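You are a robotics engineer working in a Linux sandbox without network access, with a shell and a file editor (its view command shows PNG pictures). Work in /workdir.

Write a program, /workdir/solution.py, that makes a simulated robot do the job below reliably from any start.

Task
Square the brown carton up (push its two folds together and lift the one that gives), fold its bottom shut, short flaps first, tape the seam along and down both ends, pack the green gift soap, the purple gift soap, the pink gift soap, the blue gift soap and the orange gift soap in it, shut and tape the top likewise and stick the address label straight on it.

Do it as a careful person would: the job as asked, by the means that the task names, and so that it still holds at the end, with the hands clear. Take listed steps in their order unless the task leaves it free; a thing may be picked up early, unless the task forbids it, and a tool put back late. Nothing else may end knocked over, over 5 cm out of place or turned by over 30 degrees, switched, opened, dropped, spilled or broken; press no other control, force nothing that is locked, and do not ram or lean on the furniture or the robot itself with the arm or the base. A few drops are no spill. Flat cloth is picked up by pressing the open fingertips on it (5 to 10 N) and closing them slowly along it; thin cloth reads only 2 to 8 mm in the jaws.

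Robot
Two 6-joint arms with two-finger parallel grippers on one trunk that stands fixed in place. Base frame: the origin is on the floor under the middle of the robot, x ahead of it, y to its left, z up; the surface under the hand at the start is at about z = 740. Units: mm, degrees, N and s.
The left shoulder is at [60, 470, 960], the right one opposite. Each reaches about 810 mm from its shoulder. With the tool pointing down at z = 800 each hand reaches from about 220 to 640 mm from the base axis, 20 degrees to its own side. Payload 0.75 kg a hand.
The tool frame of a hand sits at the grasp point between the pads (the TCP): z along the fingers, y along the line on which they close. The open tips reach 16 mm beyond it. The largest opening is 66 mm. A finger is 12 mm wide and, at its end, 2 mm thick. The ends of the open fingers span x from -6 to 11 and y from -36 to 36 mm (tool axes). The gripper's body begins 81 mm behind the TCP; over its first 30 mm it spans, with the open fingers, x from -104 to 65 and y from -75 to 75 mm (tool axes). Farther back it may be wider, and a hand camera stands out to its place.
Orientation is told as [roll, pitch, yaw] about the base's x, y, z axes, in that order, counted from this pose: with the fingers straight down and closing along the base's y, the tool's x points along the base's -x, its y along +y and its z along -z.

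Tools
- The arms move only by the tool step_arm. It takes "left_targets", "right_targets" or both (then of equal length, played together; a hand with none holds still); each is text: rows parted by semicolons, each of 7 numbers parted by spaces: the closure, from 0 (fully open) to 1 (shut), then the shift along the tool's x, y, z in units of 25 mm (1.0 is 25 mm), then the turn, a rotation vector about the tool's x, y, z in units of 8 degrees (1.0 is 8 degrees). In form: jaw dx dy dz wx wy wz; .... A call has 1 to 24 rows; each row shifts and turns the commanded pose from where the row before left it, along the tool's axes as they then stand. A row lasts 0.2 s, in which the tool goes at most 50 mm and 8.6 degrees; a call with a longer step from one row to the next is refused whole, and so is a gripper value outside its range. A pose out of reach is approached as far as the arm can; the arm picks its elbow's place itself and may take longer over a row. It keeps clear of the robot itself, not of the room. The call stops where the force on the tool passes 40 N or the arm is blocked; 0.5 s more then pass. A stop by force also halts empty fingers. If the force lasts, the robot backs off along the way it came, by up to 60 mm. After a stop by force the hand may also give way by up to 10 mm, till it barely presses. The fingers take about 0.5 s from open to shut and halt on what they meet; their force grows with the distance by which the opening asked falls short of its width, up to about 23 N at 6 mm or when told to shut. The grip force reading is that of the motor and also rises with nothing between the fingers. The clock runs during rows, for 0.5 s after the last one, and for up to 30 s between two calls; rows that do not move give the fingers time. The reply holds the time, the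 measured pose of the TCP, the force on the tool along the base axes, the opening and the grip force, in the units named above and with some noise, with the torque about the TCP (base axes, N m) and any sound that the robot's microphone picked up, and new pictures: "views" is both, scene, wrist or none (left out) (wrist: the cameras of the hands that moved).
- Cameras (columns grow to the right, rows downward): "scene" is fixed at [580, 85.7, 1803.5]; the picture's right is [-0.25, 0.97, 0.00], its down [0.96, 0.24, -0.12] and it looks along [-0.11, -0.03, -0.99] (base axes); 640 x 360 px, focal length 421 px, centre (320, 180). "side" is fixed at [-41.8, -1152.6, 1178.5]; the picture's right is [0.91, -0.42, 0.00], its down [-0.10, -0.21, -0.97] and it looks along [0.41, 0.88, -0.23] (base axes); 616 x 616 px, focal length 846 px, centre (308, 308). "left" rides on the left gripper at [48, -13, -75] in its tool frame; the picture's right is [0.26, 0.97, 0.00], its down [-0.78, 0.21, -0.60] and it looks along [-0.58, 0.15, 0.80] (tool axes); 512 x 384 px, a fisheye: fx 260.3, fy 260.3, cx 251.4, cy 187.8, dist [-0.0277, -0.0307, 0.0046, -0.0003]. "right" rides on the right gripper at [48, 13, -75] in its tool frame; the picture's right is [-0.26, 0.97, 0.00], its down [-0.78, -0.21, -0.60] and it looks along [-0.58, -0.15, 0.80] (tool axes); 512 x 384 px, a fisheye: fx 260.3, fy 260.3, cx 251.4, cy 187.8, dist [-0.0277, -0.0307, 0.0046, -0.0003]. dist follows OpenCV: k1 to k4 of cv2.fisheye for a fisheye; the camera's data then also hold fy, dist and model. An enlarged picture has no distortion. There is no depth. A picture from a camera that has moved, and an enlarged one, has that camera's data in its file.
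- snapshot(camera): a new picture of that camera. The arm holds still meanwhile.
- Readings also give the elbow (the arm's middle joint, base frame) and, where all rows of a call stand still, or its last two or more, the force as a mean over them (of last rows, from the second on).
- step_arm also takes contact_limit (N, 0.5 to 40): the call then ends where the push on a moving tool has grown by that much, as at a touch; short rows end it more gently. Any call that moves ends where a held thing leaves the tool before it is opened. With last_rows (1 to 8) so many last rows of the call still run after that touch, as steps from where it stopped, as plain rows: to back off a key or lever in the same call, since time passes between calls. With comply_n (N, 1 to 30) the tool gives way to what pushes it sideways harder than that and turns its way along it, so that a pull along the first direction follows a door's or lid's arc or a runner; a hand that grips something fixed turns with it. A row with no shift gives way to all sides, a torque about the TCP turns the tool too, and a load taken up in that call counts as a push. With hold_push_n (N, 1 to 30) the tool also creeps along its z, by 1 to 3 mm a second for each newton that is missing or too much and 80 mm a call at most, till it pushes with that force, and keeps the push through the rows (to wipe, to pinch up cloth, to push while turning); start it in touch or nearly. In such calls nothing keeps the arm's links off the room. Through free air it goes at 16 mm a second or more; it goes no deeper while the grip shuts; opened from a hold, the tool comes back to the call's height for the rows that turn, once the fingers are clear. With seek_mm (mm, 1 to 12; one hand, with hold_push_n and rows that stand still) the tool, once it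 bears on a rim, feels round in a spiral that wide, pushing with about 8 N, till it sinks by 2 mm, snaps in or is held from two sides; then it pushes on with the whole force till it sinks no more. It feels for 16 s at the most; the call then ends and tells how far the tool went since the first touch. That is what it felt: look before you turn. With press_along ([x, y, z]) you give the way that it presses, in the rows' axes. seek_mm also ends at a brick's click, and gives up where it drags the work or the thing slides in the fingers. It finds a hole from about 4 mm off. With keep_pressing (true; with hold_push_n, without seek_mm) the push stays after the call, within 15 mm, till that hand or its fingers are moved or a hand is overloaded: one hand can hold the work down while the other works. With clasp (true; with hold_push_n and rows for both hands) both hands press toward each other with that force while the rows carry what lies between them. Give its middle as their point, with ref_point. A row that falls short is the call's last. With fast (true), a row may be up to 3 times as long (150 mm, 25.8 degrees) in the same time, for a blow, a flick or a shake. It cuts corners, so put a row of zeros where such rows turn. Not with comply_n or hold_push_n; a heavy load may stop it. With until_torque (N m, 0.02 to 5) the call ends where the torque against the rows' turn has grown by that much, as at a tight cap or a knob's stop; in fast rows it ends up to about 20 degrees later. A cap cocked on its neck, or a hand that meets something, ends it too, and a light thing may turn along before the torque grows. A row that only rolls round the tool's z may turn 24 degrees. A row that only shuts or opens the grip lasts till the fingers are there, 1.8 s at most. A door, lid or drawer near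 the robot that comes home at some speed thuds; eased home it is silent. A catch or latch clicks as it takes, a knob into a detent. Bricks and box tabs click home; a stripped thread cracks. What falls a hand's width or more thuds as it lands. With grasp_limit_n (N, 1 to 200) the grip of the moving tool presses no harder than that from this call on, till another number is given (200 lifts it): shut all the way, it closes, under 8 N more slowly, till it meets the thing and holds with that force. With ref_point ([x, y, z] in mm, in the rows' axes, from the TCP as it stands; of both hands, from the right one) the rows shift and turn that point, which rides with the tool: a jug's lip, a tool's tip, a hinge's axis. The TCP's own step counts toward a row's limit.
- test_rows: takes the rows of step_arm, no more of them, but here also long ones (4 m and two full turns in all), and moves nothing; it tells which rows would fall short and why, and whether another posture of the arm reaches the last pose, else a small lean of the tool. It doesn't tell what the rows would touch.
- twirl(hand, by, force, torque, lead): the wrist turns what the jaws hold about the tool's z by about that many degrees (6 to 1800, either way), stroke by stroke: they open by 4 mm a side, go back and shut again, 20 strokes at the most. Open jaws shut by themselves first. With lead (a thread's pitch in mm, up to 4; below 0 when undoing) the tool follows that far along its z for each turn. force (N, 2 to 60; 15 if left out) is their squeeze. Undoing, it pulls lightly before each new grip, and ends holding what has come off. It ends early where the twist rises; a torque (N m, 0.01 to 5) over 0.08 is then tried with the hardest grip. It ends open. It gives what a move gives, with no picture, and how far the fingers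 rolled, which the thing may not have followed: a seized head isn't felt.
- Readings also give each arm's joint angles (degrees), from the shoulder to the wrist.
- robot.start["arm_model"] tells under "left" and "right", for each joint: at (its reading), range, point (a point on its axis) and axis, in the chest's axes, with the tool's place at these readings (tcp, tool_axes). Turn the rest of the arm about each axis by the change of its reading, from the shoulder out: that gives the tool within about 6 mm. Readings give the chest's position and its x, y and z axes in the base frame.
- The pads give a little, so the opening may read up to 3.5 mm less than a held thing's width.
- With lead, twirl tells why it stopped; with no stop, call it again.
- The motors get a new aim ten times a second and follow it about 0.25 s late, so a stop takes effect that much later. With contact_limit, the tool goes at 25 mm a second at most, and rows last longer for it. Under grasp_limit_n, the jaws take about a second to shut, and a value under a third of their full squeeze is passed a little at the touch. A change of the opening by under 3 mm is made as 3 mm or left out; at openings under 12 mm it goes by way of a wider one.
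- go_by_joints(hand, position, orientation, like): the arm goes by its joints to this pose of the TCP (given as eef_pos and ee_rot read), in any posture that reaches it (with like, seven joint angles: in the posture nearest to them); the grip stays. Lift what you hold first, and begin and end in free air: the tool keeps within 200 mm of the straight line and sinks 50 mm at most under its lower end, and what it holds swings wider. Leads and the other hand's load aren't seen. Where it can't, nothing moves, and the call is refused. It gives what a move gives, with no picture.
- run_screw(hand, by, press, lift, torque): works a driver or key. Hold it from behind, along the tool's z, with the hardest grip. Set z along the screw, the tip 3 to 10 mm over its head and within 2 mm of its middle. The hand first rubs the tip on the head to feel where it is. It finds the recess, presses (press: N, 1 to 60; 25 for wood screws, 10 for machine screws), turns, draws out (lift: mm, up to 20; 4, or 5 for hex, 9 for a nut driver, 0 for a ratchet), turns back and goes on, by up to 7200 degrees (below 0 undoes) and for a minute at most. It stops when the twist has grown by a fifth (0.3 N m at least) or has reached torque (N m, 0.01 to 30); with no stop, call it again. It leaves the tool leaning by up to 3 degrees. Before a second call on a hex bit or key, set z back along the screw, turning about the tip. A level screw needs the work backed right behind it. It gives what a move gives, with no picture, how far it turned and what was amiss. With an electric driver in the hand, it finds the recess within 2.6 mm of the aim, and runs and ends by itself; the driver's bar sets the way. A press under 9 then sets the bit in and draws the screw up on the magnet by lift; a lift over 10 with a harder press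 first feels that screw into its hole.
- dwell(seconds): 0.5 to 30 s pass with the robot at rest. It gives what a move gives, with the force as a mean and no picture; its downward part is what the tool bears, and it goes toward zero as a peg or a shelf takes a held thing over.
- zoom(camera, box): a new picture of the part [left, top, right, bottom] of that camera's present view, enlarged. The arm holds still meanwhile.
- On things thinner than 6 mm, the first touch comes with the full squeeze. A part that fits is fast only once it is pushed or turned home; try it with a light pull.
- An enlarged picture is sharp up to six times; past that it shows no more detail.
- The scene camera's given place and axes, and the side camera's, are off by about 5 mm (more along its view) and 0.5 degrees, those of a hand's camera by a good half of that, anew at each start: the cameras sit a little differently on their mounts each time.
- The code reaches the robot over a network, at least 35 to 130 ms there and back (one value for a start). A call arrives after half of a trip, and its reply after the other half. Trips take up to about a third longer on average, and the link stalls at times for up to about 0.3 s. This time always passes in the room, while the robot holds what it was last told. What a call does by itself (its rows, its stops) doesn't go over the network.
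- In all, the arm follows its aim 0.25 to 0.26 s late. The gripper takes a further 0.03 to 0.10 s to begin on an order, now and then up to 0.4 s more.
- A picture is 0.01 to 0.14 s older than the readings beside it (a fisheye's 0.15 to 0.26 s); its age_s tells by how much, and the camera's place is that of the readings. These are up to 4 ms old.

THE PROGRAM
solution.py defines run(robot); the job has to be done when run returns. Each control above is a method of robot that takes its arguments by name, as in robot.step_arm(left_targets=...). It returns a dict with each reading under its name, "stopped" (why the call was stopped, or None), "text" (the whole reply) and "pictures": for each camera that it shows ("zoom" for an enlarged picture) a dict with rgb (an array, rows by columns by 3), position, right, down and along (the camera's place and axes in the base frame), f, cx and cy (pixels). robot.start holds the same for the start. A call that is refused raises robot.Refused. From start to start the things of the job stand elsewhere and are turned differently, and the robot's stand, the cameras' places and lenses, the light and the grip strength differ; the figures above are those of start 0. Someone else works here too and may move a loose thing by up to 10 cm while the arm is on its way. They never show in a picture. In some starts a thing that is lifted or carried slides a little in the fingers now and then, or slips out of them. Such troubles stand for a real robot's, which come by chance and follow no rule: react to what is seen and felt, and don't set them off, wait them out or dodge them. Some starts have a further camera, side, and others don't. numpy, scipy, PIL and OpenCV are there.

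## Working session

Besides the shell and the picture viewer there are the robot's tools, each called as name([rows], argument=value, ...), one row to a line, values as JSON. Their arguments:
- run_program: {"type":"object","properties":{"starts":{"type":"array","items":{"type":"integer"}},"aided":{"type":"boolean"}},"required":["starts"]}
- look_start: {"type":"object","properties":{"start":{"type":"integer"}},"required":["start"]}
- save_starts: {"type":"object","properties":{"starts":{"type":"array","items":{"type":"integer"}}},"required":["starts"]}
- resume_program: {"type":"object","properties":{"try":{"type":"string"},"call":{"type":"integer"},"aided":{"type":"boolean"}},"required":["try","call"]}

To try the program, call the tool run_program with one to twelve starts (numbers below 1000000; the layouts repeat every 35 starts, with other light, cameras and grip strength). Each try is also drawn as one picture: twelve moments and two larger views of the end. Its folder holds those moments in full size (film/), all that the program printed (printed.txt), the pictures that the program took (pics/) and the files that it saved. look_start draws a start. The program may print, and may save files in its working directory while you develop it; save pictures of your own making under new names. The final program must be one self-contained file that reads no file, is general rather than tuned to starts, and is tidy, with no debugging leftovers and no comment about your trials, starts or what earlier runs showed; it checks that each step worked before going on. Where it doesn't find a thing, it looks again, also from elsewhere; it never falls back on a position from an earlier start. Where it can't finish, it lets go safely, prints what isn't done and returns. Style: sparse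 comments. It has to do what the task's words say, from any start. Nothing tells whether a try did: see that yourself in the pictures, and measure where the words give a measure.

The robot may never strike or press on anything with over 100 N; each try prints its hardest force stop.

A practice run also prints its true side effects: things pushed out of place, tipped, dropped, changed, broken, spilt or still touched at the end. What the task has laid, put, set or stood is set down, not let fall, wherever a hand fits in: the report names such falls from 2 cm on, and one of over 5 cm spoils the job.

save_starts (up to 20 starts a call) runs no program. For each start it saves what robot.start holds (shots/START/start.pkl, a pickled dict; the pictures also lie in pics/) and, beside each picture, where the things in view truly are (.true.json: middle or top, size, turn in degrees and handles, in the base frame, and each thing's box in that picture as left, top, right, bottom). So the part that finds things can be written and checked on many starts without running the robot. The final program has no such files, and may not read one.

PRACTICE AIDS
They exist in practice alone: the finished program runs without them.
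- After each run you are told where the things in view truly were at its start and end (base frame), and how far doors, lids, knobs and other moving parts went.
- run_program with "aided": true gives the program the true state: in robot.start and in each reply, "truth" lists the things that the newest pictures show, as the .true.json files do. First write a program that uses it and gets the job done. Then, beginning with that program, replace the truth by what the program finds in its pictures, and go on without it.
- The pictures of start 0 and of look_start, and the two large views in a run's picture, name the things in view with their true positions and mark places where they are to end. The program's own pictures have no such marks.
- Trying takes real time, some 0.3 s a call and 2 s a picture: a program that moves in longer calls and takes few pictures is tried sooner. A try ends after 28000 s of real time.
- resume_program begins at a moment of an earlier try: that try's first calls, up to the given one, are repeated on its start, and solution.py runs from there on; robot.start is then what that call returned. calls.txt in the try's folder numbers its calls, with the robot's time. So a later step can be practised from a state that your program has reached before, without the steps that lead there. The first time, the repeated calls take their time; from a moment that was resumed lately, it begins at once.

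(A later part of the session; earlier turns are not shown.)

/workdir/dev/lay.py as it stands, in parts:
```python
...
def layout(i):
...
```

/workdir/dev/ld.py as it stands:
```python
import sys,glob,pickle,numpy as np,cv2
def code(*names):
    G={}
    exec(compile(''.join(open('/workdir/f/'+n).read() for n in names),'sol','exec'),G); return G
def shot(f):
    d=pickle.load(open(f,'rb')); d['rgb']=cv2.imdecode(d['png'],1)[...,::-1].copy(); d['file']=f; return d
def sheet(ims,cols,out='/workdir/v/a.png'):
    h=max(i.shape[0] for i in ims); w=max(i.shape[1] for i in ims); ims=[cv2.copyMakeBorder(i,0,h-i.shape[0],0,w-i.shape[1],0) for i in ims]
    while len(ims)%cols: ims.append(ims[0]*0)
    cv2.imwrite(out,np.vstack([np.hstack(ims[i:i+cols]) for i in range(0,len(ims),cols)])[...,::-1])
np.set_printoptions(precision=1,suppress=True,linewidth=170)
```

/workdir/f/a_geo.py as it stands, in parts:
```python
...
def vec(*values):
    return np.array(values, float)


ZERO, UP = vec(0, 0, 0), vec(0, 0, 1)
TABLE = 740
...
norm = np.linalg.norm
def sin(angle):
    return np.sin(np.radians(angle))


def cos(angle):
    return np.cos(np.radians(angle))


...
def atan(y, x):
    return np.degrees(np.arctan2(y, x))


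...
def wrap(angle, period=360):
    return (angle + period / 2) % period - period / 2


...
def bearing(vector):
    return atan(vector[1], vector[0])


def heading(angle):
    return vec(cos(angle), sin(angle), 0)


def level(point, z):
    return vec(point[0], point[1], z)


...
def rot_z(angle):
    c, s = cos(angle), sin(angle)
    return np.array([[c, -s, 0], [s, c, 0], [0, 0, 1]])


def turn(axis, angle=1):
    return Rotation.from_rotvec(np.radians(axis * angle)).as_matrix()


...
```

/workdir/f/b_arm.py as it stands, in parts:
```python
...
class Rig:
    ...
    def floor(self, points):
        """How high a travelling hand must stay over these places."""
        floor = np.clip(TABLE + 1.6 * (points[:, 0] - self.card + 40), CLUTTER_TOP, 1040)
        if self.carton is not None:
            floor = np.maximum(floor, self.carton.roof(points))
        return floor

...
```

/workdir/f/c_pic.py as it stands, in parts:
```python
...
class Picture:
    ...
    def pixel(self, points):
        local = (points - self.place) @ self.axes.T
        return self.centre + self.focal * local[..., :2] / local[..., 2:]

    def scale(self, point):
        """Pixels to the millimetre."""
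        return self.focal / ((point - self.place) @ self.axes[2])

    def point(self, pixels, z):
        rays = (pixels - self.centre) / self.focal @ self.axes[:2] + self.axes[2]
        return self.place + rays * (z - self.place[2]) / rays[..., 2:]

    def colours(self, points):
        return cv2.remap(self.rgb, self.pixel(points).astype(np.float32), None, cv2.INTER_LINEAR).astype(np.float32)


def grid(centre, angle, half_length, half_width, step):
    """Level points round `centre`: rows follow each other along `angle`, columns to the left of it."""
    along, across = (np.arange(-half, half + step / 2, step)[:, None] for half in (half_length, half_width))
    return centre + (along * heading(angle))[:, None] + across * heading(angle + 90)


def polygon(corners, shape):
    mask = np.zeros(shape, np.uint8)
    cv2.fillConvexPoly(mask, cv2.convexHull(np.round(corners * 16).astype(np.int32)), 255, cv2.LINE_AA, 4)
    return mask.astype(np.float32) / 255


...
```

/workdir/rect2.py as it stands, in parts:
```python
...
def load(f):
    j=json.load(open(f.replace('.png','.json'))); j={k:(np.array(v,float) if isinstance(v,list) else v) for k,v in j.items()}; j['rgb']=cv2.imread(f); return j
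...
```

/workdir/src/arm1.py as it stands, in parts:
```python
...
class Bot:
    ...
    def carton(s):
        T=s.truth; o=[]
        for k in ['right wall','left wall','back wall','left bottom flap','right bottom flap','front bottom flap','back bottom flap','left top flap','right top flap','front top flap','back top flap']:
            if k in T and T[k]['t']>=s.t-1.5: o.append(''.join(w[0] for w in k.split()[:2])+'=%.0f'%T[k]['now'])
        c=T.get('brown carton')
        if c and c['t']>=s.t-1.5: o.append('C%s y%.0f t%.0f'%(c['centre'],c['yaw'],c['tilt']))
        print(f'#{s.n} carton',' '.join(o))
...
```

View /workdir/v/a.png

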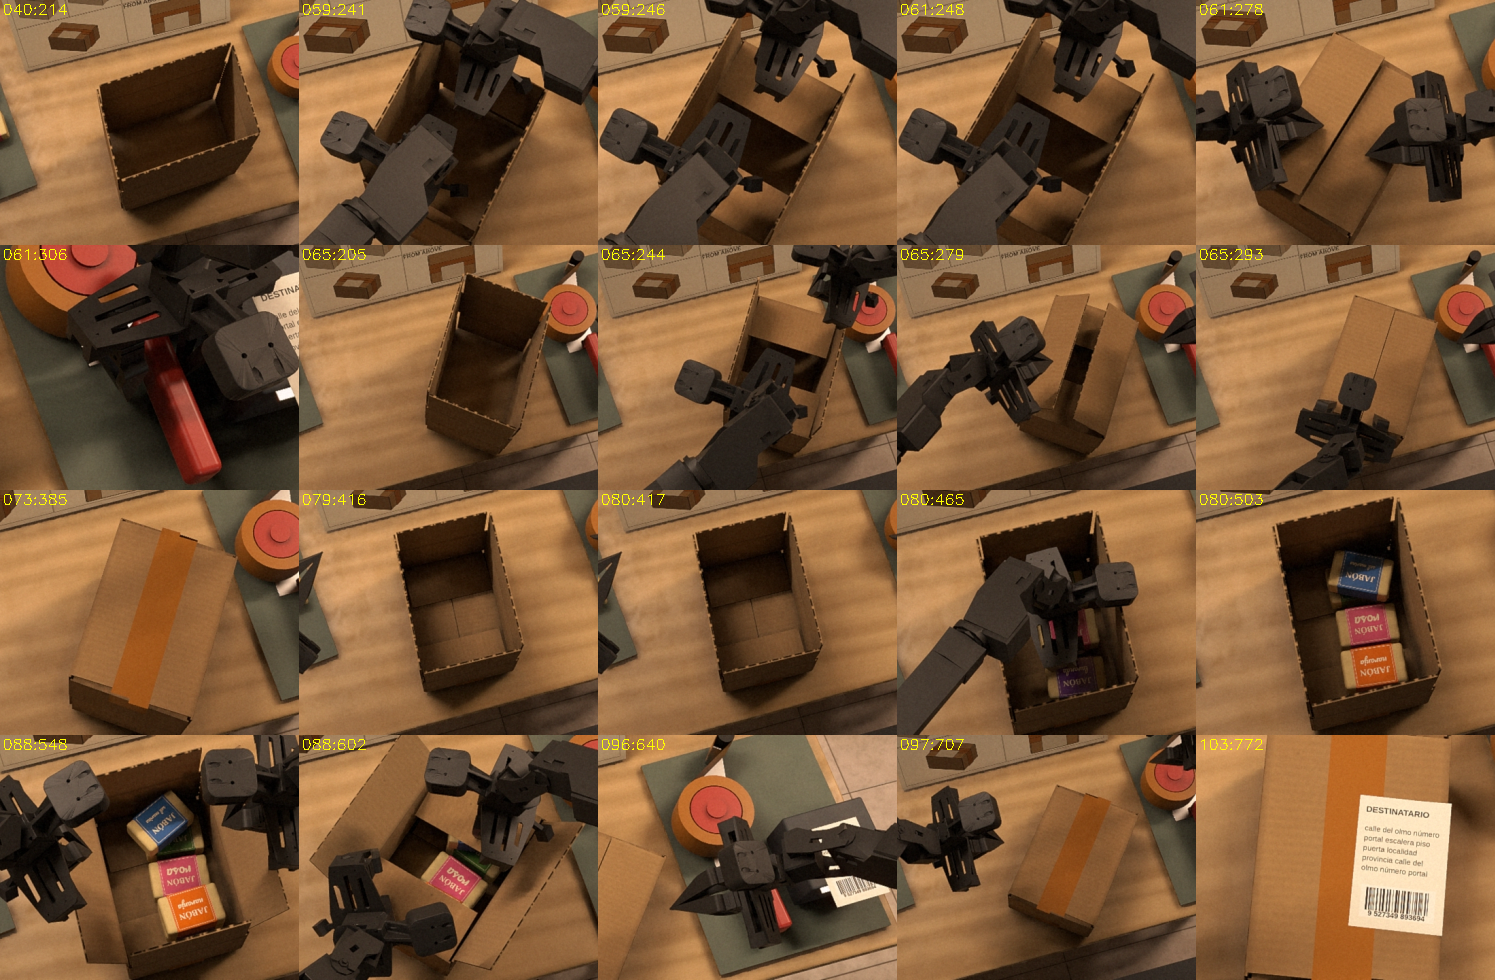

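```bash
cd /workdir && cat > f/d_fit.py <<'E'
# --------------------------------------------------------------------------- shapes seen in pictures

class Edges:
    """How strongly, and which way, edges run in a picture; shapes made of quadrangles are fitted to it."""

    def __init__(self, picture, near):
        self.picture, self.scale = picture, picture.scale(near)
        tones = np.log(cv2.GaussianBlur(picture.rgb.astype(np.float32), (0, 0), max(.7 * self.scale, .7)) + 12)
        tones += 1.5 * (tones - tones.mean(axis=2, keepdims=True))
        down, right = np.gradient(tones, axis=(0, 1))
        strength = (right ** 2 + down ** 2).sum(axis=2)
        field = np.dstack([(down ** 2 - right ** 2).sum(axis=2), -2 * (right * down).sum(axis=2)])
        self.field = field / (strength + 8 * np.median(strength))[..., None]

    def visible(self, quads):
        """Sample places on the edges that nothing hides: the corners between which they lie, and where."""
        corners = quads.reshape(-1, 3)
        ends = np.roll(np.arange(len(corners)).reshape(-1, 4), -1, axis=1).ravel()
        counts = (norm(corners[ends] - corners, axis=1) / 8).astype(int) + 1
        first = np.repeat(np.arange(len(corners)), counts)
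        part = np.concatenate([(np.arange(count) + .5) / count for count in counts])[:, None]
        points = corners[first] + (corners[ends[first]] - corners[first]) * part
        rays = self.picture.place - points
        rays /= norm(rays, axis=1, keepdims=True)
        seen = ~np.tril(norm(points[:, None] - points, axis=2) < 3.5, -1).any(axis=1)
        for origin, one, _, other in quads:
            sides = np.broadcast_to(np.column_stack([one - origin, other - origin]), (len(points), 3, 2))
            hit = np.linalg.solve(np.dstack([sides, 1e-6 - rays]), (points - origin)[..., None])[..., 0]
            seen &= (np.abs(hit[:, :2] - .5).max(axis=1) > .495) | (hit[:, 2] < 2.5)
        return first[seen], ends[first][seen], part[seen]

    def scores(self, quads, samples, field):
        first, second, part = samples
        pixels = self.picture.pixel(quads.reshape(len(quads), -1, 3)).astype(np.float32)
        x, y = (pixels[:, second] - pixels[:, first]).transpose(2, 0, 1)
        found = cv2.remap(field, pixels[:, first] + np.dstack([x, y]) * part.astype(np.float32), None, cv2.INTER_LINEAR)
        return ((x * x - y * y) * found[..., 0] + 2 * x * y * found[..., 1]) / (x * x + y * y + 4)

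    def fit(self, shape, guess, span, lever):
        """The state within `span` of `guess` in which `shape` fits best, and how well (up to 1).

        `lever` tells how many millimetres the edges move for each unit of the state.
        """
        random = np.random.default_rng(0)
        count = int(np.clip(np.prod(np.maximum(span * lever / 3, 1)[:4]), 300, 12000))
        states, best = guess + span * random.uniform(-1, 1, (count, len(guess))), guess
        for blur in (5, 4, 3, 3, 2, 2, 1.5, 1.5, 1, 1, 1, 1):
            samples = self.visible(shape(best[None])[0])
            field = cv2.GaussianBlur(self.field, (0, 0), blur * self.scale)
            scores = np.concatenate([self.scores(shape(some), samples, field).mean(axis=1)
                                     for some in np.array_split(states, len(states) // 300)])
            order = np.argsort(-scores * (1 - .1 * (((states - guess) / (span + 1e-6)) ** 2).mean(axis=1)))
            elite, best = states[order[:10 + int(10 * blur)]], states[order[:4]].mean(axis=0)
            best = best if blur < 2 else elite[0]
            steps = random.normal(size=(500, len(guess))) * random.uniform(0, blur, (500, 1)) / lever
            states = np.vstack([elite, np.clip(np.resize(elite, steps.shape) + steps, guess - span, guess + span)])
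        return best, scores[order[0]]


def placed(points, states):
    """Points of a shape in the base frame, for states that begin with x, y and a turn."""
    x, y, angle = states[:, :3, None, None].transpose(1, 0, 2, 3)
    along, across, z = np.moveaxis(points, -1, 0)
    return np.stack([x + along * cos(angle) - across * sin(angle), y + along * sin(angle) + across * cos(angle),
                     z + 0 * x], axis=-1)


def block(length, width, bottom, top):
    """The shape of a block's top and sides; with no height, of a sheet."""
    ring = np.array([(-1, -1), (1, -1), (1, 1), (-1, 1)]) * vec(length, width) / 2
    quads = [[(*corner, top) for corner in ring]]
    if top > bottom:
        quads += [[(*a, bottom), (*b, bottom), (*b, top), (*a, top)] for a, b in zip(ring, np.roll(ring, -1, axis=0))]
    return lambda states: placed(np.array(quads), states)


LYING, ON_FLAPS, ON_END, STANDING = "lying", "on its flaps", "on its end", "standing"
LONG, SHORT, DEEP, FLAP = 111.5, 76.5, 48, 75


class Carton:
    """Where the carton is and how it is folded. On the table, `u` runs along it and `n` across it.

    Its state is x, y, the bearing of n, the angle between its walls, and how far the upper flaps at
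    +u, -u, +n and -n are folded in. A lying carton is placed by the middle of its lowest wall.
    """

    LEVER = vec(1, 1, 2, 1.8, 1, 1, 1, 1)

    def __init__(self, stance, place, angle, corner=90, flaps=(0, 0, 0, 0)):
        self.stance, self.angle, self.corner, self.flaps = stance, angle, corner, vec(*flaps)
        self.state = vec(place[0], place[1], angle, corner, *flaps)
        self.n, self.u = heading(angle), heading(angle + 90)
        self.height = {LYING: 0, ON_FLAPS: 2 * DEEP + FLAP - 2, ON_END: 2 * LONG, STANDING: 2 * DEEP - 1}[stance]
        self.top = level(place, TABLE + self.height)
        self.corners = self.panels(self.state[None]).reshape(-1, 3)

    def at(self, along, across, up):
        return self.top + self.u * along + self.n * across + UP * up

    def moved(self, place, angle):
        return Carton(self.stance, place, angle, self.corner, self.flaps)

    def folded(self, *flaps):
        return Carton(self.stance, self.top, self.angle, self.corner, flaps)

    def panels(self, states):
        count, quads = len(states), []
        lower = np.full(count, 0 if self.stance in (LYING, ON_FLAPS) else 90)
        for upper, (out, depth, half, hinge) in zip(states[:, 4:].T, (
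                (vec(1, 0, 0), LONG, SHORT, DEEP - 5), (vec(-1, 0, 0), LONG, SHORT, DEEP - 5),
                (vec(0, 1, 0), SHORT, LONG, DEEP - 1), (vec(0, -1, 0), SHORT, LONG, DEEP - 1))):
            side, foot = np.cross(UP, out), np.tile(out * (depth - 1), (count, 1))
            quads.append([foot + side * a * (half - 1) + UP * b * hinge for a, b in ((-1, -1), (1, -1), (1, 1), (-1, 1))])
            for way, angle in ((UP, upper[:, None]), (-UP, lower[:, None])):
                root, flap = foot + way * hinge, FLAP * (way * cos(angle) - out * sin(angle))
                quads.append([root + side * a * (half - 4) + b * flap for a, b in ((-1, 0), (1, 0), (1, 1), (-1, 1))])
        u, n, h = np.array(quads).transpose(3, 2, 0, 1)
        corner = states[:, 3, None, None]
        if self.stance == LYING:
            n = n + SHORT - 1
            points = h, u - n * cos(corner), TABLE + 3 + n * sin(corner) + np.minimum(n, 4) * cos(corner)
        elif self.stance == ON_END:
            points = n, -h, TABLE + LONG + u
        else:
            points = n * sin(corner), u - n * cos(corner), self.top[2] - DEEP + 1 + h
        return placed(np.stack(points, axis=-1), states)

    def roof(self, points):
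        """How high a travelling hand must stay over these places."""
        local, corners = ((p - self.top) @ np.array([self.u, self.n]).T for p in (points, self.corners))
        outside = np.maximum(corners.min(axis=0) - local, local - corners.max(axis=0)).max(axis=1)
        return np.where(outside < 35, self.corners[:, 2].max() + 22, 0)

    def fitted(self, picture, shift=25, swing=12, corner=0, flaps=0):
        span = np.r_[shift, shift, swing, corner, np.ones(4) * flaps]
        state, score = Edges(picture, self.top).fit(self.panels, self.state, span, self.LEVER)
        return Carton(self.stance, state, state[2], state[3], state[4:]), score


E
cat >> dev/ld.py <<'E'
def old(run,n):
    import json
    f=f'/workdir/runs/{run}_start20/pics/{n:03d}_zoom'; d=json.load(open(f+'.json')); d['rgb']=cv2.imread(f+'.png')[...,::-1].copy(); return d
def draw(G,pic,quads,im=None,col=(0,255,255),txt=None):
    im=pic.rgb.copy() if im is None else im; E=G['Edges'].__new__(G['Edges']); E.picture=pic
    a,b,t=E.visible(quads); c=quads.reshape(-1,3)
    for p in pic.pixel(c[a]+(c[b]-c[a])*t): cv2.circle(im,(int(round(p[0])),int(round(p[1]))),1,col,-1)
    if txt: cv2.putText(im,txt,(102,16),0,.55,(255,255,0),2)
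    return im
E
cd dev; cat > v1.py <<'E'
from ld import *
import time
G=code('a_geo.py','b_arm.py','c_pic.py','d_fit.py'); globals().update(G)
ims=[]
for r,n,c,k in (('065',205,Carton(ON_FLAPS,(410,-70),60),dict(corner=8,flaps=8)),('065',244,Carton(ON_FLAPS,(410,-70),60,90,(90,90,0,0)),dict(corner=8,flaps=15)),
    ('065',279,Carton(ON_FLAPS,(410,-70),60,90,(90,90,50,50)),dict(corner=5,flaps=20)),('065',293,Carton(ON_FLAPS,(410,-70),60,90,(90,90,90,90)),{}),
    ('073',385,Carton(ON_FLAPS,(410,-70),60,90,(90,90,90,90)),{}),('079',416,Carton(STANDING,(410,0),90),dict(flaps=8)),('080',503,Carton(STANDING,(410,0),90),dict(flaps=8)),
    ('088',548,Carton(STANDING,(410,0),90,90,(0,0,-20,-20)),dict(flaps=20)),('097',707,Carton(STANDING,(410,-60),60,90,(90,90,90,90)),{})):
    p=Picture(old(r,n)); t=time.time(); c,s=c.fitted(p,**k); print(r,n,c.state,round(s,2),round(time.time()-t,1))
    ims.append(draw(G,p,c.corners.reshape(-1,4,3),txt=f'{r} {s:.2f}')[:,100:540])
sheet(ims,3)
E
python3 v1.py
```

```text
065 205 [392.7 -92.5  57.9  85.4   0.6  -1.    1.1  -1.1] 0.42 0.6
065 244 [391.4 -90.2  58.5  87.3  76.5  91.3  -0.6   8.5] 0.32 0.6
065 279 [392.2 -87.5  56.3  89.5  74.8  79.9  46.9  56.2] 0.29 0.5
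065 293 [393.3 -87.8  56.6  90.   90.   90.   90.   90. ] 0.22 0.5
073 385 [390.5 -83.9  56.6  90.   90.   90.   90.   90. ] 0.24 0.5
079 416 [415.5   8.5  85.3  90.   -1.7   1.7   0.8   0. ] 0.36 0.6
080 503 [414.    8.4  85.1  90.    0.3   1.5   0.5   0.6] 0.35 0.6
088 548 [409.7   7.1  87.5  90.    0.1   0.3  -0.3 -34.9] 0.26 0.6
097 707 [395.2 -75.2  52.   90.   90.   90.   90.   90. ] 0.25 0.5
```

View /workdir/v/a.png

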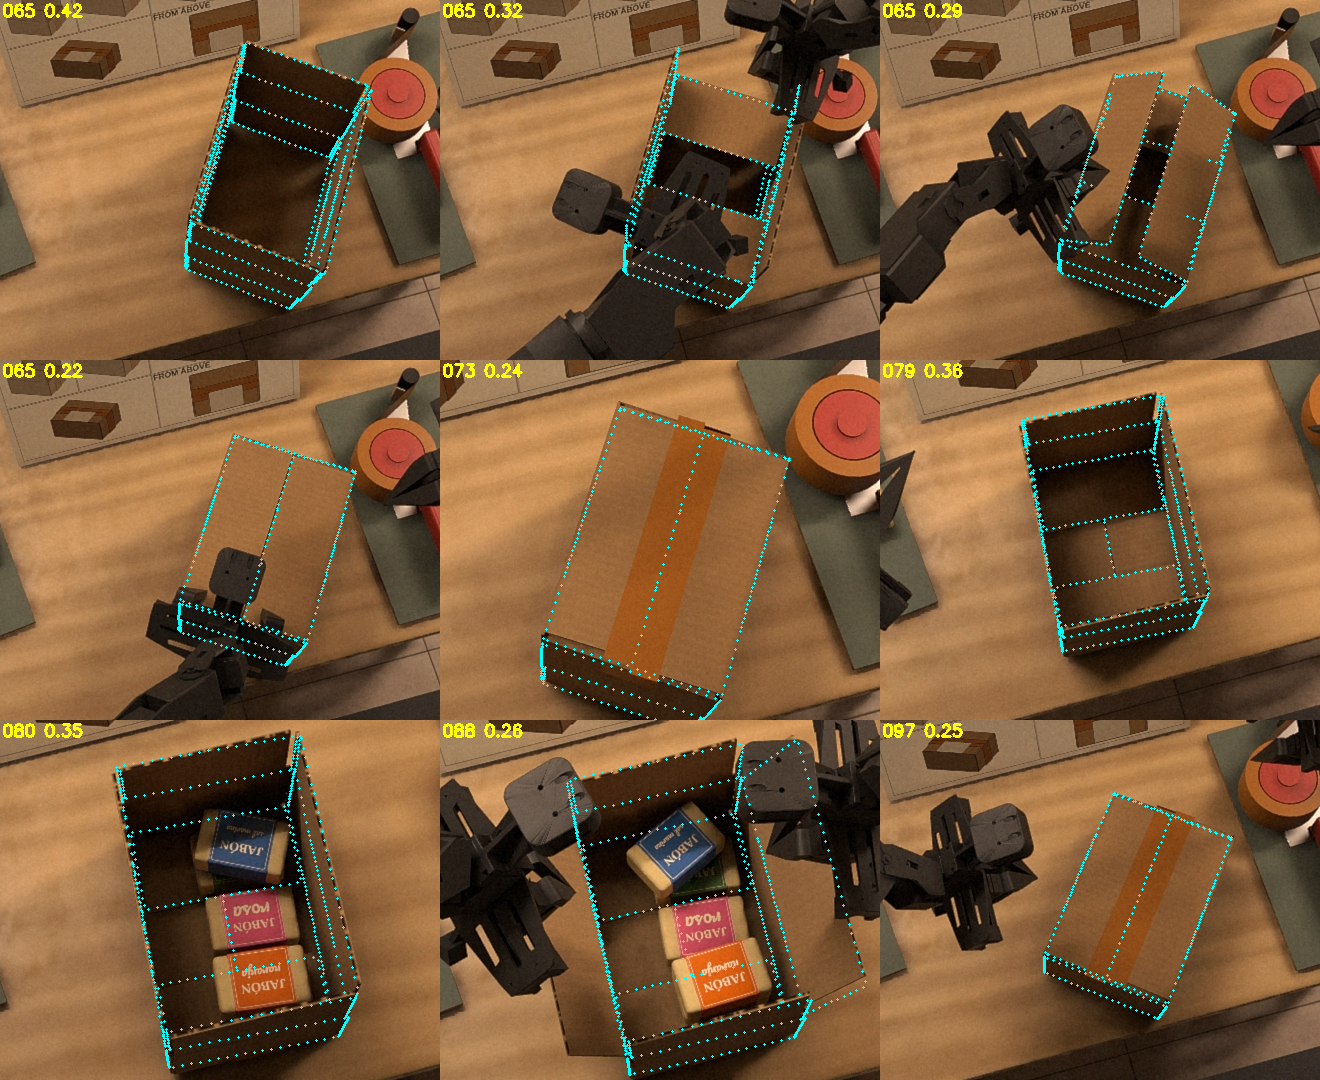

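```bash
cd /workdir/dev && cat >> ld.py <<'E'
def overviews():
    import json
    O={}
    for s in (30,5,13,22):
        f=f'/workdir/runs/104_start{s}/pics/'; n=sorted(glob.glob(f+'*scene.png'))[1][:-4]; d=json.load(open(n+'.json')); d['rgb']=cv2.imread(n+'.png')[...,::-1].copy(); O[s]=d
    for r in sorted(glob.glob('/workdir/runs/1*_start*')):
        for f in sorted(glob.glob(r+'/shot/000*.pkl')):
            d=shot(f)
            if d['camera']=='scene' and d['f']<500: O[int(r.split('start')[1])]=d; break
    return O
E
cat > v2.py <<'E'
from ld import *
from lay import layout
import time
G=code('a_geo.py','b_arm.py','c_pic.py','d_fit.py'); globals().update(G)
ims=[]
for s,d in overviews().items():
    p=Picture(d); L=layout(s%35); t=time.time()
    c,sc=Carton(LYING,(420,50),0,2).fitted(p,shift=150,swing=30)
    print(s,c.state[:2]-L['c'],round(c.angle-L['yaw']-90,1),round(sc,2),round(time.time()-t,1),end=' | ')
    rgb=p.colours(grid(vec(480,0,740),180,330,700,4)); sat=(rgb[...,0]-rgb[...,2])/(rgb[...,0]+10)
    ims.append(np.dstack([np.clip(sat*350,0,255).astype(np.uint8)]*3)[:,::-1]); cv2.putText(ims[-1],str(s),(2,14),0,.5,(255,255,0))
sheet(ims,4)
E
python3 v2.py
```

```text
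30 [-2.4  8.4] -0.1 0.41 0.8 | Traceback (most recent call last):
  File "/workdir/dev/v2.py", line 11, in <module>
    ims.append(np.dstack([np.clip(sat*350,0,255).astype(np.uint8)]*3)[:,::-1]); cv2.putText(ims[-1],str(s),(2,14),0,.5,(255,255,0))
                                                                                ~~~~~~~~~~~^^^^^^^^^^^^^^^^^^^^^^^^^^^^^^^^^^^^^^^^
cv2.error: OpenCV(4.12.0) :-1: error: (-5:Bad argument) in function 'putText'
> Overload resolution failed:
>  - Layout of the output array img is incompatible with cv::Mat
>  - Expected Ptr<cv::UMat> for argument 'img'
```

View /workdir/v/a.png

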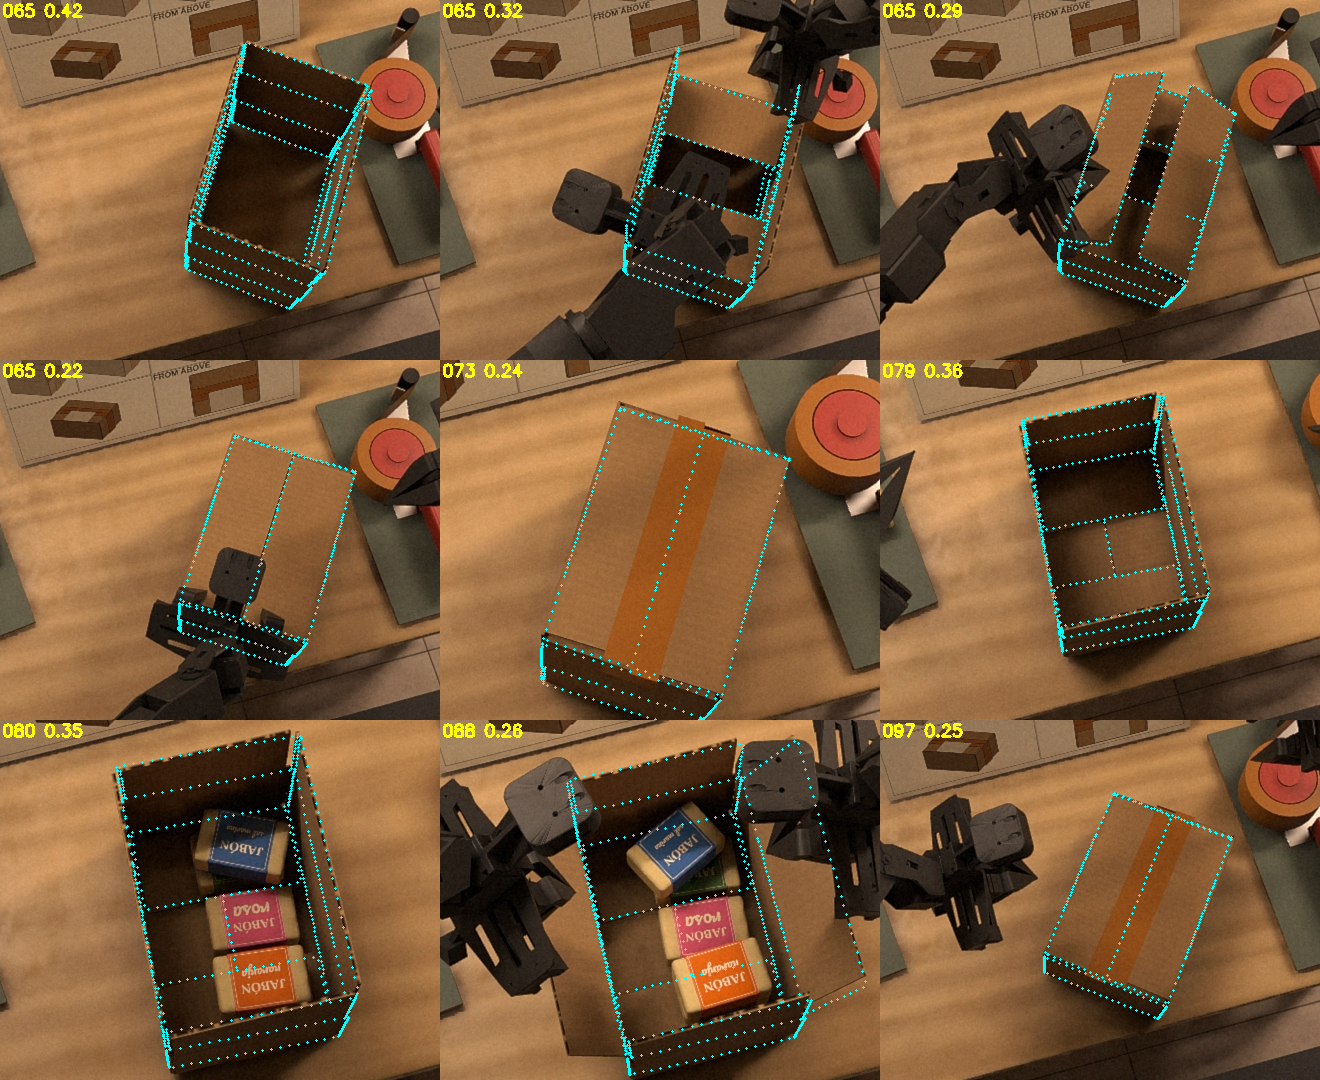

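```bash
cd /workdir/dev && echo "import os; os.path.exists('/workdir/v/a.png') and os.remove('/workdir/v/a.png')" >> ld.py && sed -i 's/\*3)\[:,::-1\]);/*3)[:,::-1].copy());/' v2.py && python3 v2.py
```

```text
30 [-2.4  8.4] -0.1 0.41 0.8 | 5 [-13.3   3.7] 0.2 0.36 0.9 | 13 [7.5 6.4] 0.2 0.39 0.8 | 22 [10.6 -1.7] 0.2 0.42 0.8 | 0 [-5.8 -0.2] 0.0 0.3 0.8 | 1 [ 4.  -3.9] -1.3 0.3 0.8 | 10 [-4.4 -9. ] -0.2 0.3 0.8 | 18 [12.5  7. ] -0.0 0.46 0.8 | 2 [-16.1  -0.6] -0.8 0.43 0.8 | 24 [ 9.1 -1. ] -0.6 0.38 0.8 | 27 [ 2.7 -1.3] -0.3 0.52 0.8 | 28 [ 4.3 -5.2] -0.7 0.42 0.8 | 31 [-112.7  -48.6] -17.8 0.22 0.8 | 32 [ 6.3 -2.2] 0.8 0.54 0.8 | 33 [-12.1   1.6] 0.2 0.39 0.8 | 6 [0.1 4.8] 0.5 0.49 0.8 | 
```

View /workdir/v/a.png

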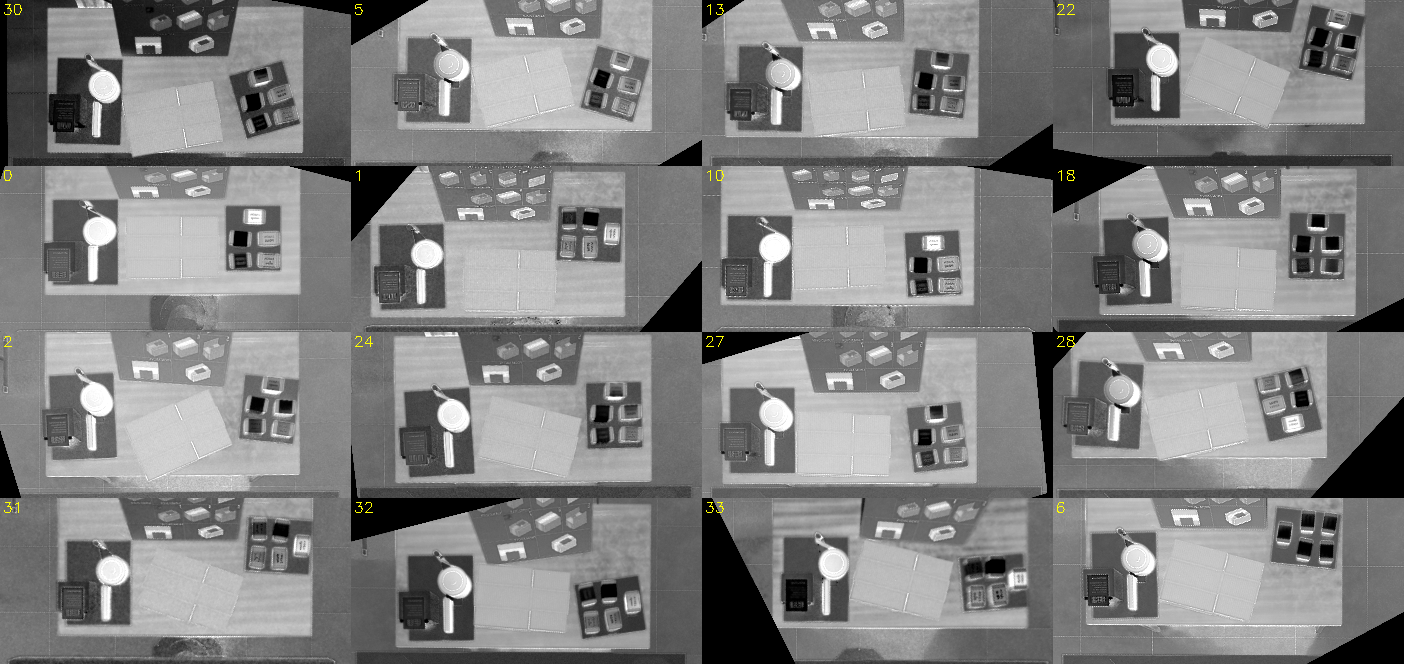

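```bash
cd /workdir/dev && cat > v3.py <<'E'
from ld import *
from lay import layout
import json
G=code('a_geo.py','b_arm.py','c_pic.py','d_fit.py'); globals().update(G)
ims=[]; O=overviews()
def z104(s,n):
    f=f'/workdir/runs/104_start{s}/pics/00{n}_zoom'; d=json.load(open(f+'.json')); d['rgb']=cv2.imread(f+'.png')[...,::-1].copy(); return d
for s in (1,2,18,31,33):
    d=[shot(f) for f in sorted(glob.glob(f'../runs/106_start{s}/shot/000*.pkl'))]; d=[x for x in d if x['tag']=='gun'][0]; L=layout(s)
    ims.append(Picture(d).colours(grid(vec(*L['label'],790)+vec(70,70,0),180,165,140,1.1)).astype(np.uint8))
for s in (30,22,18,6,2):
    L=layout(s); c=np.mean([v[0] for v in L['soaps'].values()],0); d=O[s] if s not in (30,22) else z104(s,8)
    ims.append(Picture(d).colours(grid(vec(*c,779),180,165,140,1.1)).astype(np.uint8))
sheet(ims,5)
E
python3 v3.py
```

```text
(no output)
```

View /workdir/v/a.png

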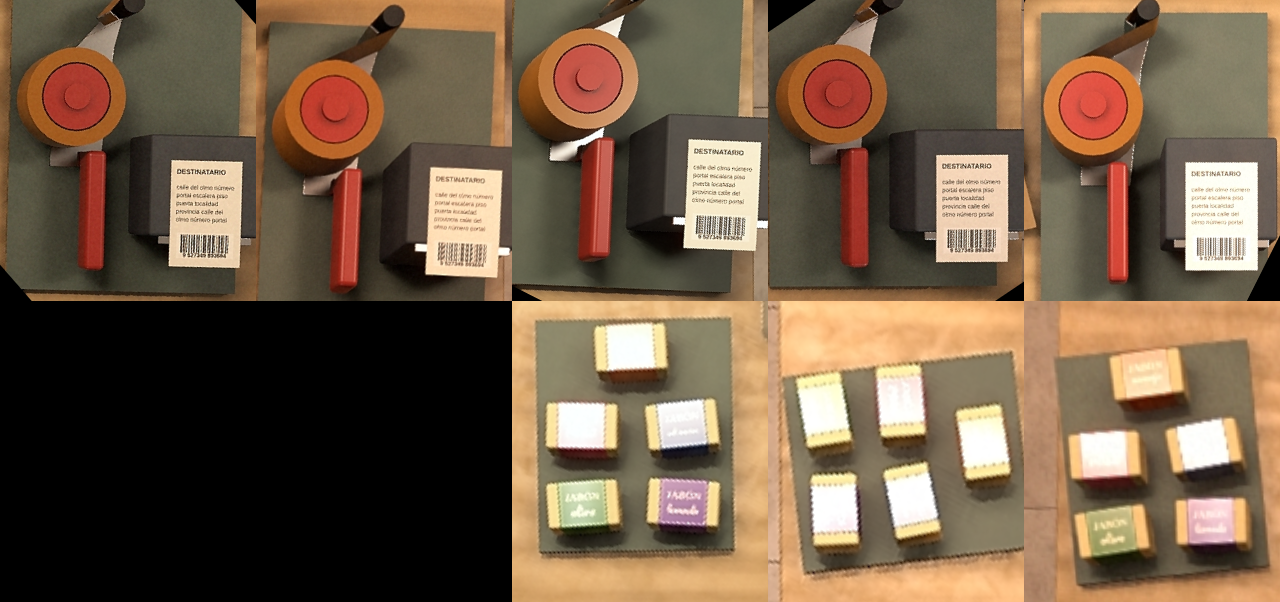

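```bash
cd /workdir && cat > f/e_see.py <<'E'
# ------------------------------------------------------------------------------ things on the table

LABEL_TOP, HANDLE_HEIGHT, HUB_TOP, SOAP_TOP = 824, 778, 807, 779
WRAPPERS = {"green": 85, "purple": 295, "pink": 345, "blue": 220, "orange": 22}


class Thing(NamedTuple):
    middle: np.ndarray
    angle: float

    def at(self, along, across, up=0):
        return self.middle + rot_z(self.angle) @ vec(along, across, up)


def mean_over(image, step, angle, along, across):
    """At each cell of a grid, the image's mean over a turned rectangle that is given from that cell."""
    half = int(norm([np.abs(along).max(), np.abs(across).max()]) / step) + 1
    corners = np.array([rot_z(angle) @ vec(a, b, 0) for a in along for b in across])[:, 1::-1]
    kernel = polygon(corners / step + half, (2 * half + 1,) * 2)
    return cv2.filter2D(image, -1, kernel / kernel.sum())


def lighter_than_around(image, step, angle, parts, length, width):
    around = [mean_over(image, step, angle, along, across) for s in (-1, 1) for along, across in (
        (s * vec(length / 2 + 3, length / 2 + 10), vec(-.4, .4) * width),
        (vec(-.45, .45) * length, s * vec(width / 2 + 3, width / 2 + 10)))]
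    inside = [mean_over(image, step, angle, vec(*part), vec(-.4, .4) * width) for part in parts]
    return np.min(inside, axis=0) - np.mean(around, axis=0) - np.std(around, axis=0)


def refined(picture, thing, shape, shift=8, swing=10):
    guess = vec(*thing.middle[:2], thing.angle)
    state, score = Edges(picture, thing.middle).fit(shape, guess, vec(shift, shift, swing), vec(1, 1, .7))
    return Thing(level(state, thing.middle[2]), state[2]) if score > .25 else None


def find_label(picture, near, span, angle=0):
    """The white label, with its length within 20 degrees of `angle`."""
    points, angles = grid(near, 0, span, span, 3), angle + np.arange(-20, 21, 5)
    white = np.log(picture.colours(points)[..., 2] + 30)
    contrast = np.array([lighter_than_around(white, 3, a, ((-50, 0), (0, 50)), 114, 76) for a in angles])
    which, *cell = np.unravel_index(contrast.argmax(), contrast.shape)
    if contrast.max() > .15:
        return refined(picture, Thing(points[tuple(cell)], angles[which]), block(114, 76, near[2], near[2]))


def find_gun(picture, near):
    """The lying tape gun: the middle of its red handle, and the way from there along it to the roller."""
    points = grid(level(near, HANDLE_HEIGHT), 0, 280, 200, 2)
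    red, green, blue = picture.colours(points).transpose(2, 0, 1)
    mask = ((green < .6 * red) & (green - blue < .22 * (red - blue)) & (red > 35)).astype(np.uint8)
    mask = cv2.morphologyEx(cv2.morphologyEx(mask, cv2.MORPH_CLOSE, np.ones((2, 2))), cv2.MORPH_OPEN, np.ones((3, 3)))
    handles, hubs = [], []
    for contour in cv2.findContours(mask, cv2.RETR_EXTERNAL, cv2.CHAIN_APPROX_SIMPLE)[0]:
        (column, row), sides, _ = cv2.minAreaRect(contour)
        middle, (width, length) = points[0, 0] + 2 * vec(row, column, 0), 2 * np.sort(sides)
        if 105 < length < 165 and 14 < width < 52:
            handles.append(middle)
        elif 58 < width and length < 88:
            hubs.append(picture.point(picture.pixel(middle), HUB_TOP))
    for handle, hub in product(handles, hubs):
        if 108 < norm((hub - handle)[:2]) < 145:
            gun = Thing(handle, bearing(hub - handle) - atan(26, 123.5))
            return refined(picture, gun, block(129, 21, HANDLE_HEIGHT - 15, HANDLE_HEIGHT + 15), 6, 2)


def find_soaps(picture, near, span):
    """Soaps, by their two bare ends, which are lighter than what lies round them."""
    points, angles = grid(level(near, SOAP_TOP), 0, span, span, 3), np.arange(0, 180, 7.5)
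    light = np.log(picture.colours(points)[..., 1] + 20)
    contrast = np.array([lighter_than_around(light, 3, a, ((-36, -26), (26, 36)), 78, 50) for a in angles])
    soaps = []
    while contrast.max() > .25:
        which, *cell = np.unravel_index(contrast.argmax(), contrast.shape)
        soap = Thing(points[tuple(cell)], angles[which])
        contrast[:, norm(points - soap.middle, axis=2) < 50] = 0
        soaps.append(refined(picture, soap, block(77, 49, SOAP_TOP - 28, SOAP_TOP - 1)))
    return [soap for soap in soaps if soap]


def likeness(picture, soap):
    """How much of each wrapper's hue the soap's band shows; glare makes all of them small."""
    rgb = picture.colours(grid(soap.middle, soap.angle, 19, 20, 2))
    hue, saturation, _ = cv2.cvtColor(rgb, cv2.COLOR_RGB2HSV).reshape(-1, 3).T
    return np.array([np.mean(saturation * np.exp(-(wrap(hue - other) / 30) ** 2)) for other in WRAPPERS.values()])


def find_bounds(picture, carton):
    """How far ahead the table begins, and how far the card that stands behind the carton."""
    points = grid(level(vec(470, carton.at(-75, 0, 0)[1]), TABLE), 0, 300, 420, 2)
    red, _, blue = cv2.blur(picture.colours(points), (7, 3)).transpose(2, 0, 1)
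    x, on_carton = points[:, 0, 0], norm(points - carton.top, axis=2) < 80
    warm = red - blue > .72 * np.median((red - blue)[on_carton])
    grey = 1 - blue / (red + 1) < .72 * np.median((1 - blue / (red + 1))[on_carton])
    behind = (grey & (x > carton.top[0])[:, None] | (x == x[-1])[:, None])[:, 135:-135]
    return np.median(x[warm.argmax(axis=0)]), np.percentile(x[behind.argmax(axis=0)], 15)


E
sed -i 's/, 300, 12000))/, 300, 40000))/; s/np.maximum(span \* lever \/ 3, 1)/np.maximum(span * lever \/ 2.5, 1)/' f/d_fit.py
cd dev; cat > v4.py <<'E'
from ld import *
from lay import layout
import time
G=code('a_geo.py','b_arm.py','c_pic.py','d_fit.py','e_see.py'); globals().update(G)
for s,d in overviews().items():
    p=Picture(d); L=layout(s%35); t=time.time()
    c,sc=Carton(LYING,(420,50),0,2).fitted(p,shift=150,swing=30); e0=c.state[:2]-L['c']
    lab=find_label(p,vec(390,-420,824),200); gun=find_gun(p,lab.middle+vec(60,110,0)); S=find_soaps(p,vec(490,350,0),310); E,card=find_bounds(p,c)
    M=np.array([likeness(p,x) for x in S]); names=[min(L['soaps'],key=lambda k:norm(L['soaps'][k][0]-x.middle[:2])) for x in S]
    err=np.array([np.r_[x.middle[:2]-L['soaps'][k][0],wrap(x.angle-L['soaps'][k][1],180)] for x,k in zip(S,names)])
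    own=[M[i,list(WRAPPERS).index(k)] for i,k in enumerate(names)]; ok=sum(list(WRAPPERS)[M[i].argmax()]==k for i,k in enumerate(names))
    print(f"{s:2} {sc:.2f}",e0,'lab',lab.middle[:2]-L['label'],f"{lab.angle-L['lyaw']-90:.1f}",'gun',None if gun is None else np.r_[(rot_z(-lab.angle)@(gun.middle-lab.middle))[:2],gun.angle-lab.angle],len(S),err.std(0),ok,f"{min(own):.2f} E {E-e0[0]:.0f} {E-lab.middle[0]:.0f} card {card-E:.0f}",round(time.time()-t))
E
python3 v4.py
```

```text
30 0.41 [-2.4  8.4] lab [-3.1  5.1] -0.3 gun [ -0.2 108.8   1.4] 5 [0.6 0.4 0.2] 5 0.11 E 206 -122 card 380 2
 5 0.36 [-13.3   3.7] lab [-8.7  3. ] 1.2 gun [ -0.3 109.    1.5] 5 [0.5 0.7 0.2] 4 0.05 E 309 -116 card 366 2
13 0.39 [7.5 6.3] lab [9.  8.1] -0.2 gun [ -1.7 108.6   1.5] 5 [0.4 0.4 0.5] 5 0.10 E 259 -111 card 382 2
22 0.42 [10.5 -1.8] lab [ 7.7 -2. ] -0.3 gun [ -0.3 108.3   1.2] 5 [0.9 0.4 1. ] 3 0.00 E 307 -109 card 368 2
 0 0.30 [-5.9 -0.3] lab [-7.2 -2.5] -0.3 gun [  0.9 109.5   1.5] 5 [0.2 0.3 0.4] 5 0.25 E 306 -128 card 384 2
 1 0.30 [ 4.  -3.8] lab [ 1.9 -2.8] -0.6 gun [  0.6 108.6   1.4] 5 [0.5 0.4 0.3] 4 0.08 E 208 -115 card 380 2
10 0.30 [-4.5 -9. ] lab [ 0.8 -8. ] 0.3 gun [  0.8 109.5   0.7] 5 [0.2 0.7 0.4] 5 0.29 E 262 -109 card 380 2
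18 0.46 [12.5  7. ] lab [14.1  2. ] 0.2 gun [ -1.3 110.6   2.5] 5 [0.6 0.6 0.2] 1 0.00 E 208 -125 card 384 2
 2 0.43 [-16.1  -0.6] lab [-19.6  -0.7] -0.6 gun [  0.5 108.3   1. ] 5 [1.2 1.  0.5] 1 0.00 E 258 -148 card 358 2
24 0.38 [ 8.9 -1.1] lab [ 5.1 -5.5] -0.7 gun [  0.5 109.9   1.5] 5 [0.5 0.5 0.5] 2 0.00 E 205 -109 card 386 2
27 0.52 [ 2.7 -1.3] lab [ 1.3 -1.8] -0.4 gun [ -1.5 109.1   1.3] 5 [0.3 0.6 0.3] 2 0.01 E 207 -126 card 362 2
28 0.42 [ 4.1 -5.2] lab [ 4.4 -8.5] 0.3 gun [ -0.2 109.4   1.8] 5 [0.3 0.8 0.3] 3 0.00 E 308 -130 card 384 2
31 0.22 [-112.7  -48.6] lab [6.5 0.1] -0.1 gun [  0.4 108.8   2. ] 5 [0.8 1.2 0.5] 3 0.01 E 377 -128 card 378 2
32 0.54 [ 6.3 -2.1] lab [10.6 -3.4] 0.0 gun [ -1.1 109.2   2.2] 5 [1.  0.5 0.5] 5 0.09 E 210 -114 card 334 2
33 0.39 [-12.1   1.6] lab [-9.5 -0.9] 0.2 gun [  1.  109.4   0.7] 5 [0.4 0.2 0.5] 5 0.14 E 308 -111 card 334 2
 6 0.49 [0.2 4.9] lab [ 2.5 -1. ] -0.8 gun [ -1.  110.    2.1] 5 [0.6 0.4 0.4] 1 0.00 E 308 -111 card 384 2
```

```bash
cd /workdir && sed -i 's/atan(26, 123.5)/atan(29, 122)/' f/e_see.py && cd dev && cat > v5.py <<'E'
from ld import *
from lay import layout
G=code('a_geo.py','b_arm.py','c_pic.py','d_fit.py','e_see.py'); globals().update(G)
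O=overviews()
for s in (31,0,1,10):
  L=layout(s); ds=[O[s]]+[x for x in map(shot,sorted(glob.glob(f'../runs/106_start{s}/shot/000*.pkl'))) if x['tag']=='flat']
  for d in ds:
    p=Picture(d)
    for k in (dict(shift=20,swing=5),dict(shift=150,swing=30)):
        c,sc=Carton(LYING,L['c'] if k['shift']<50 else (420,50),L['yaw']+90 if k['shift']<50 else 0,2).fitted(p,**k); print(s,round(d['f']),c.state[:2]-L['c'],round(c.angle-L['yaw']-90,1),round(sc,2),end=' | ')
    print()
E
python3 v5.py
```

```text
31 274 [5.8 0.7] 0.4 0.17 | 31 274 [-112.7  -48.6] -17.8 0.22 | 
31 880 [4.7 1.9] 0.2 0.28 | 31 880 [4.8 1.9] 0.2 0.28 | 
0 421 [-4.7  2.2] -1.6 0.3 | 0 421 [-5.9 -0.3] 0.0 0.3 | 
1 482 [ 3.9 -3.9] -1.3 0.3 | 1 482 [ 4.  -3.8] -1.3 0.3 | 
1 1152 [ 2.1 -3.8] -0.8 0.3 | 1 1152 [ 2.1 -3.8] -0.8 0.3 | 
10 494 [ 2. -9.] -0.5 0.31 | 10 494 [-4.5 -9. ] -0.2 0.3 | 
```

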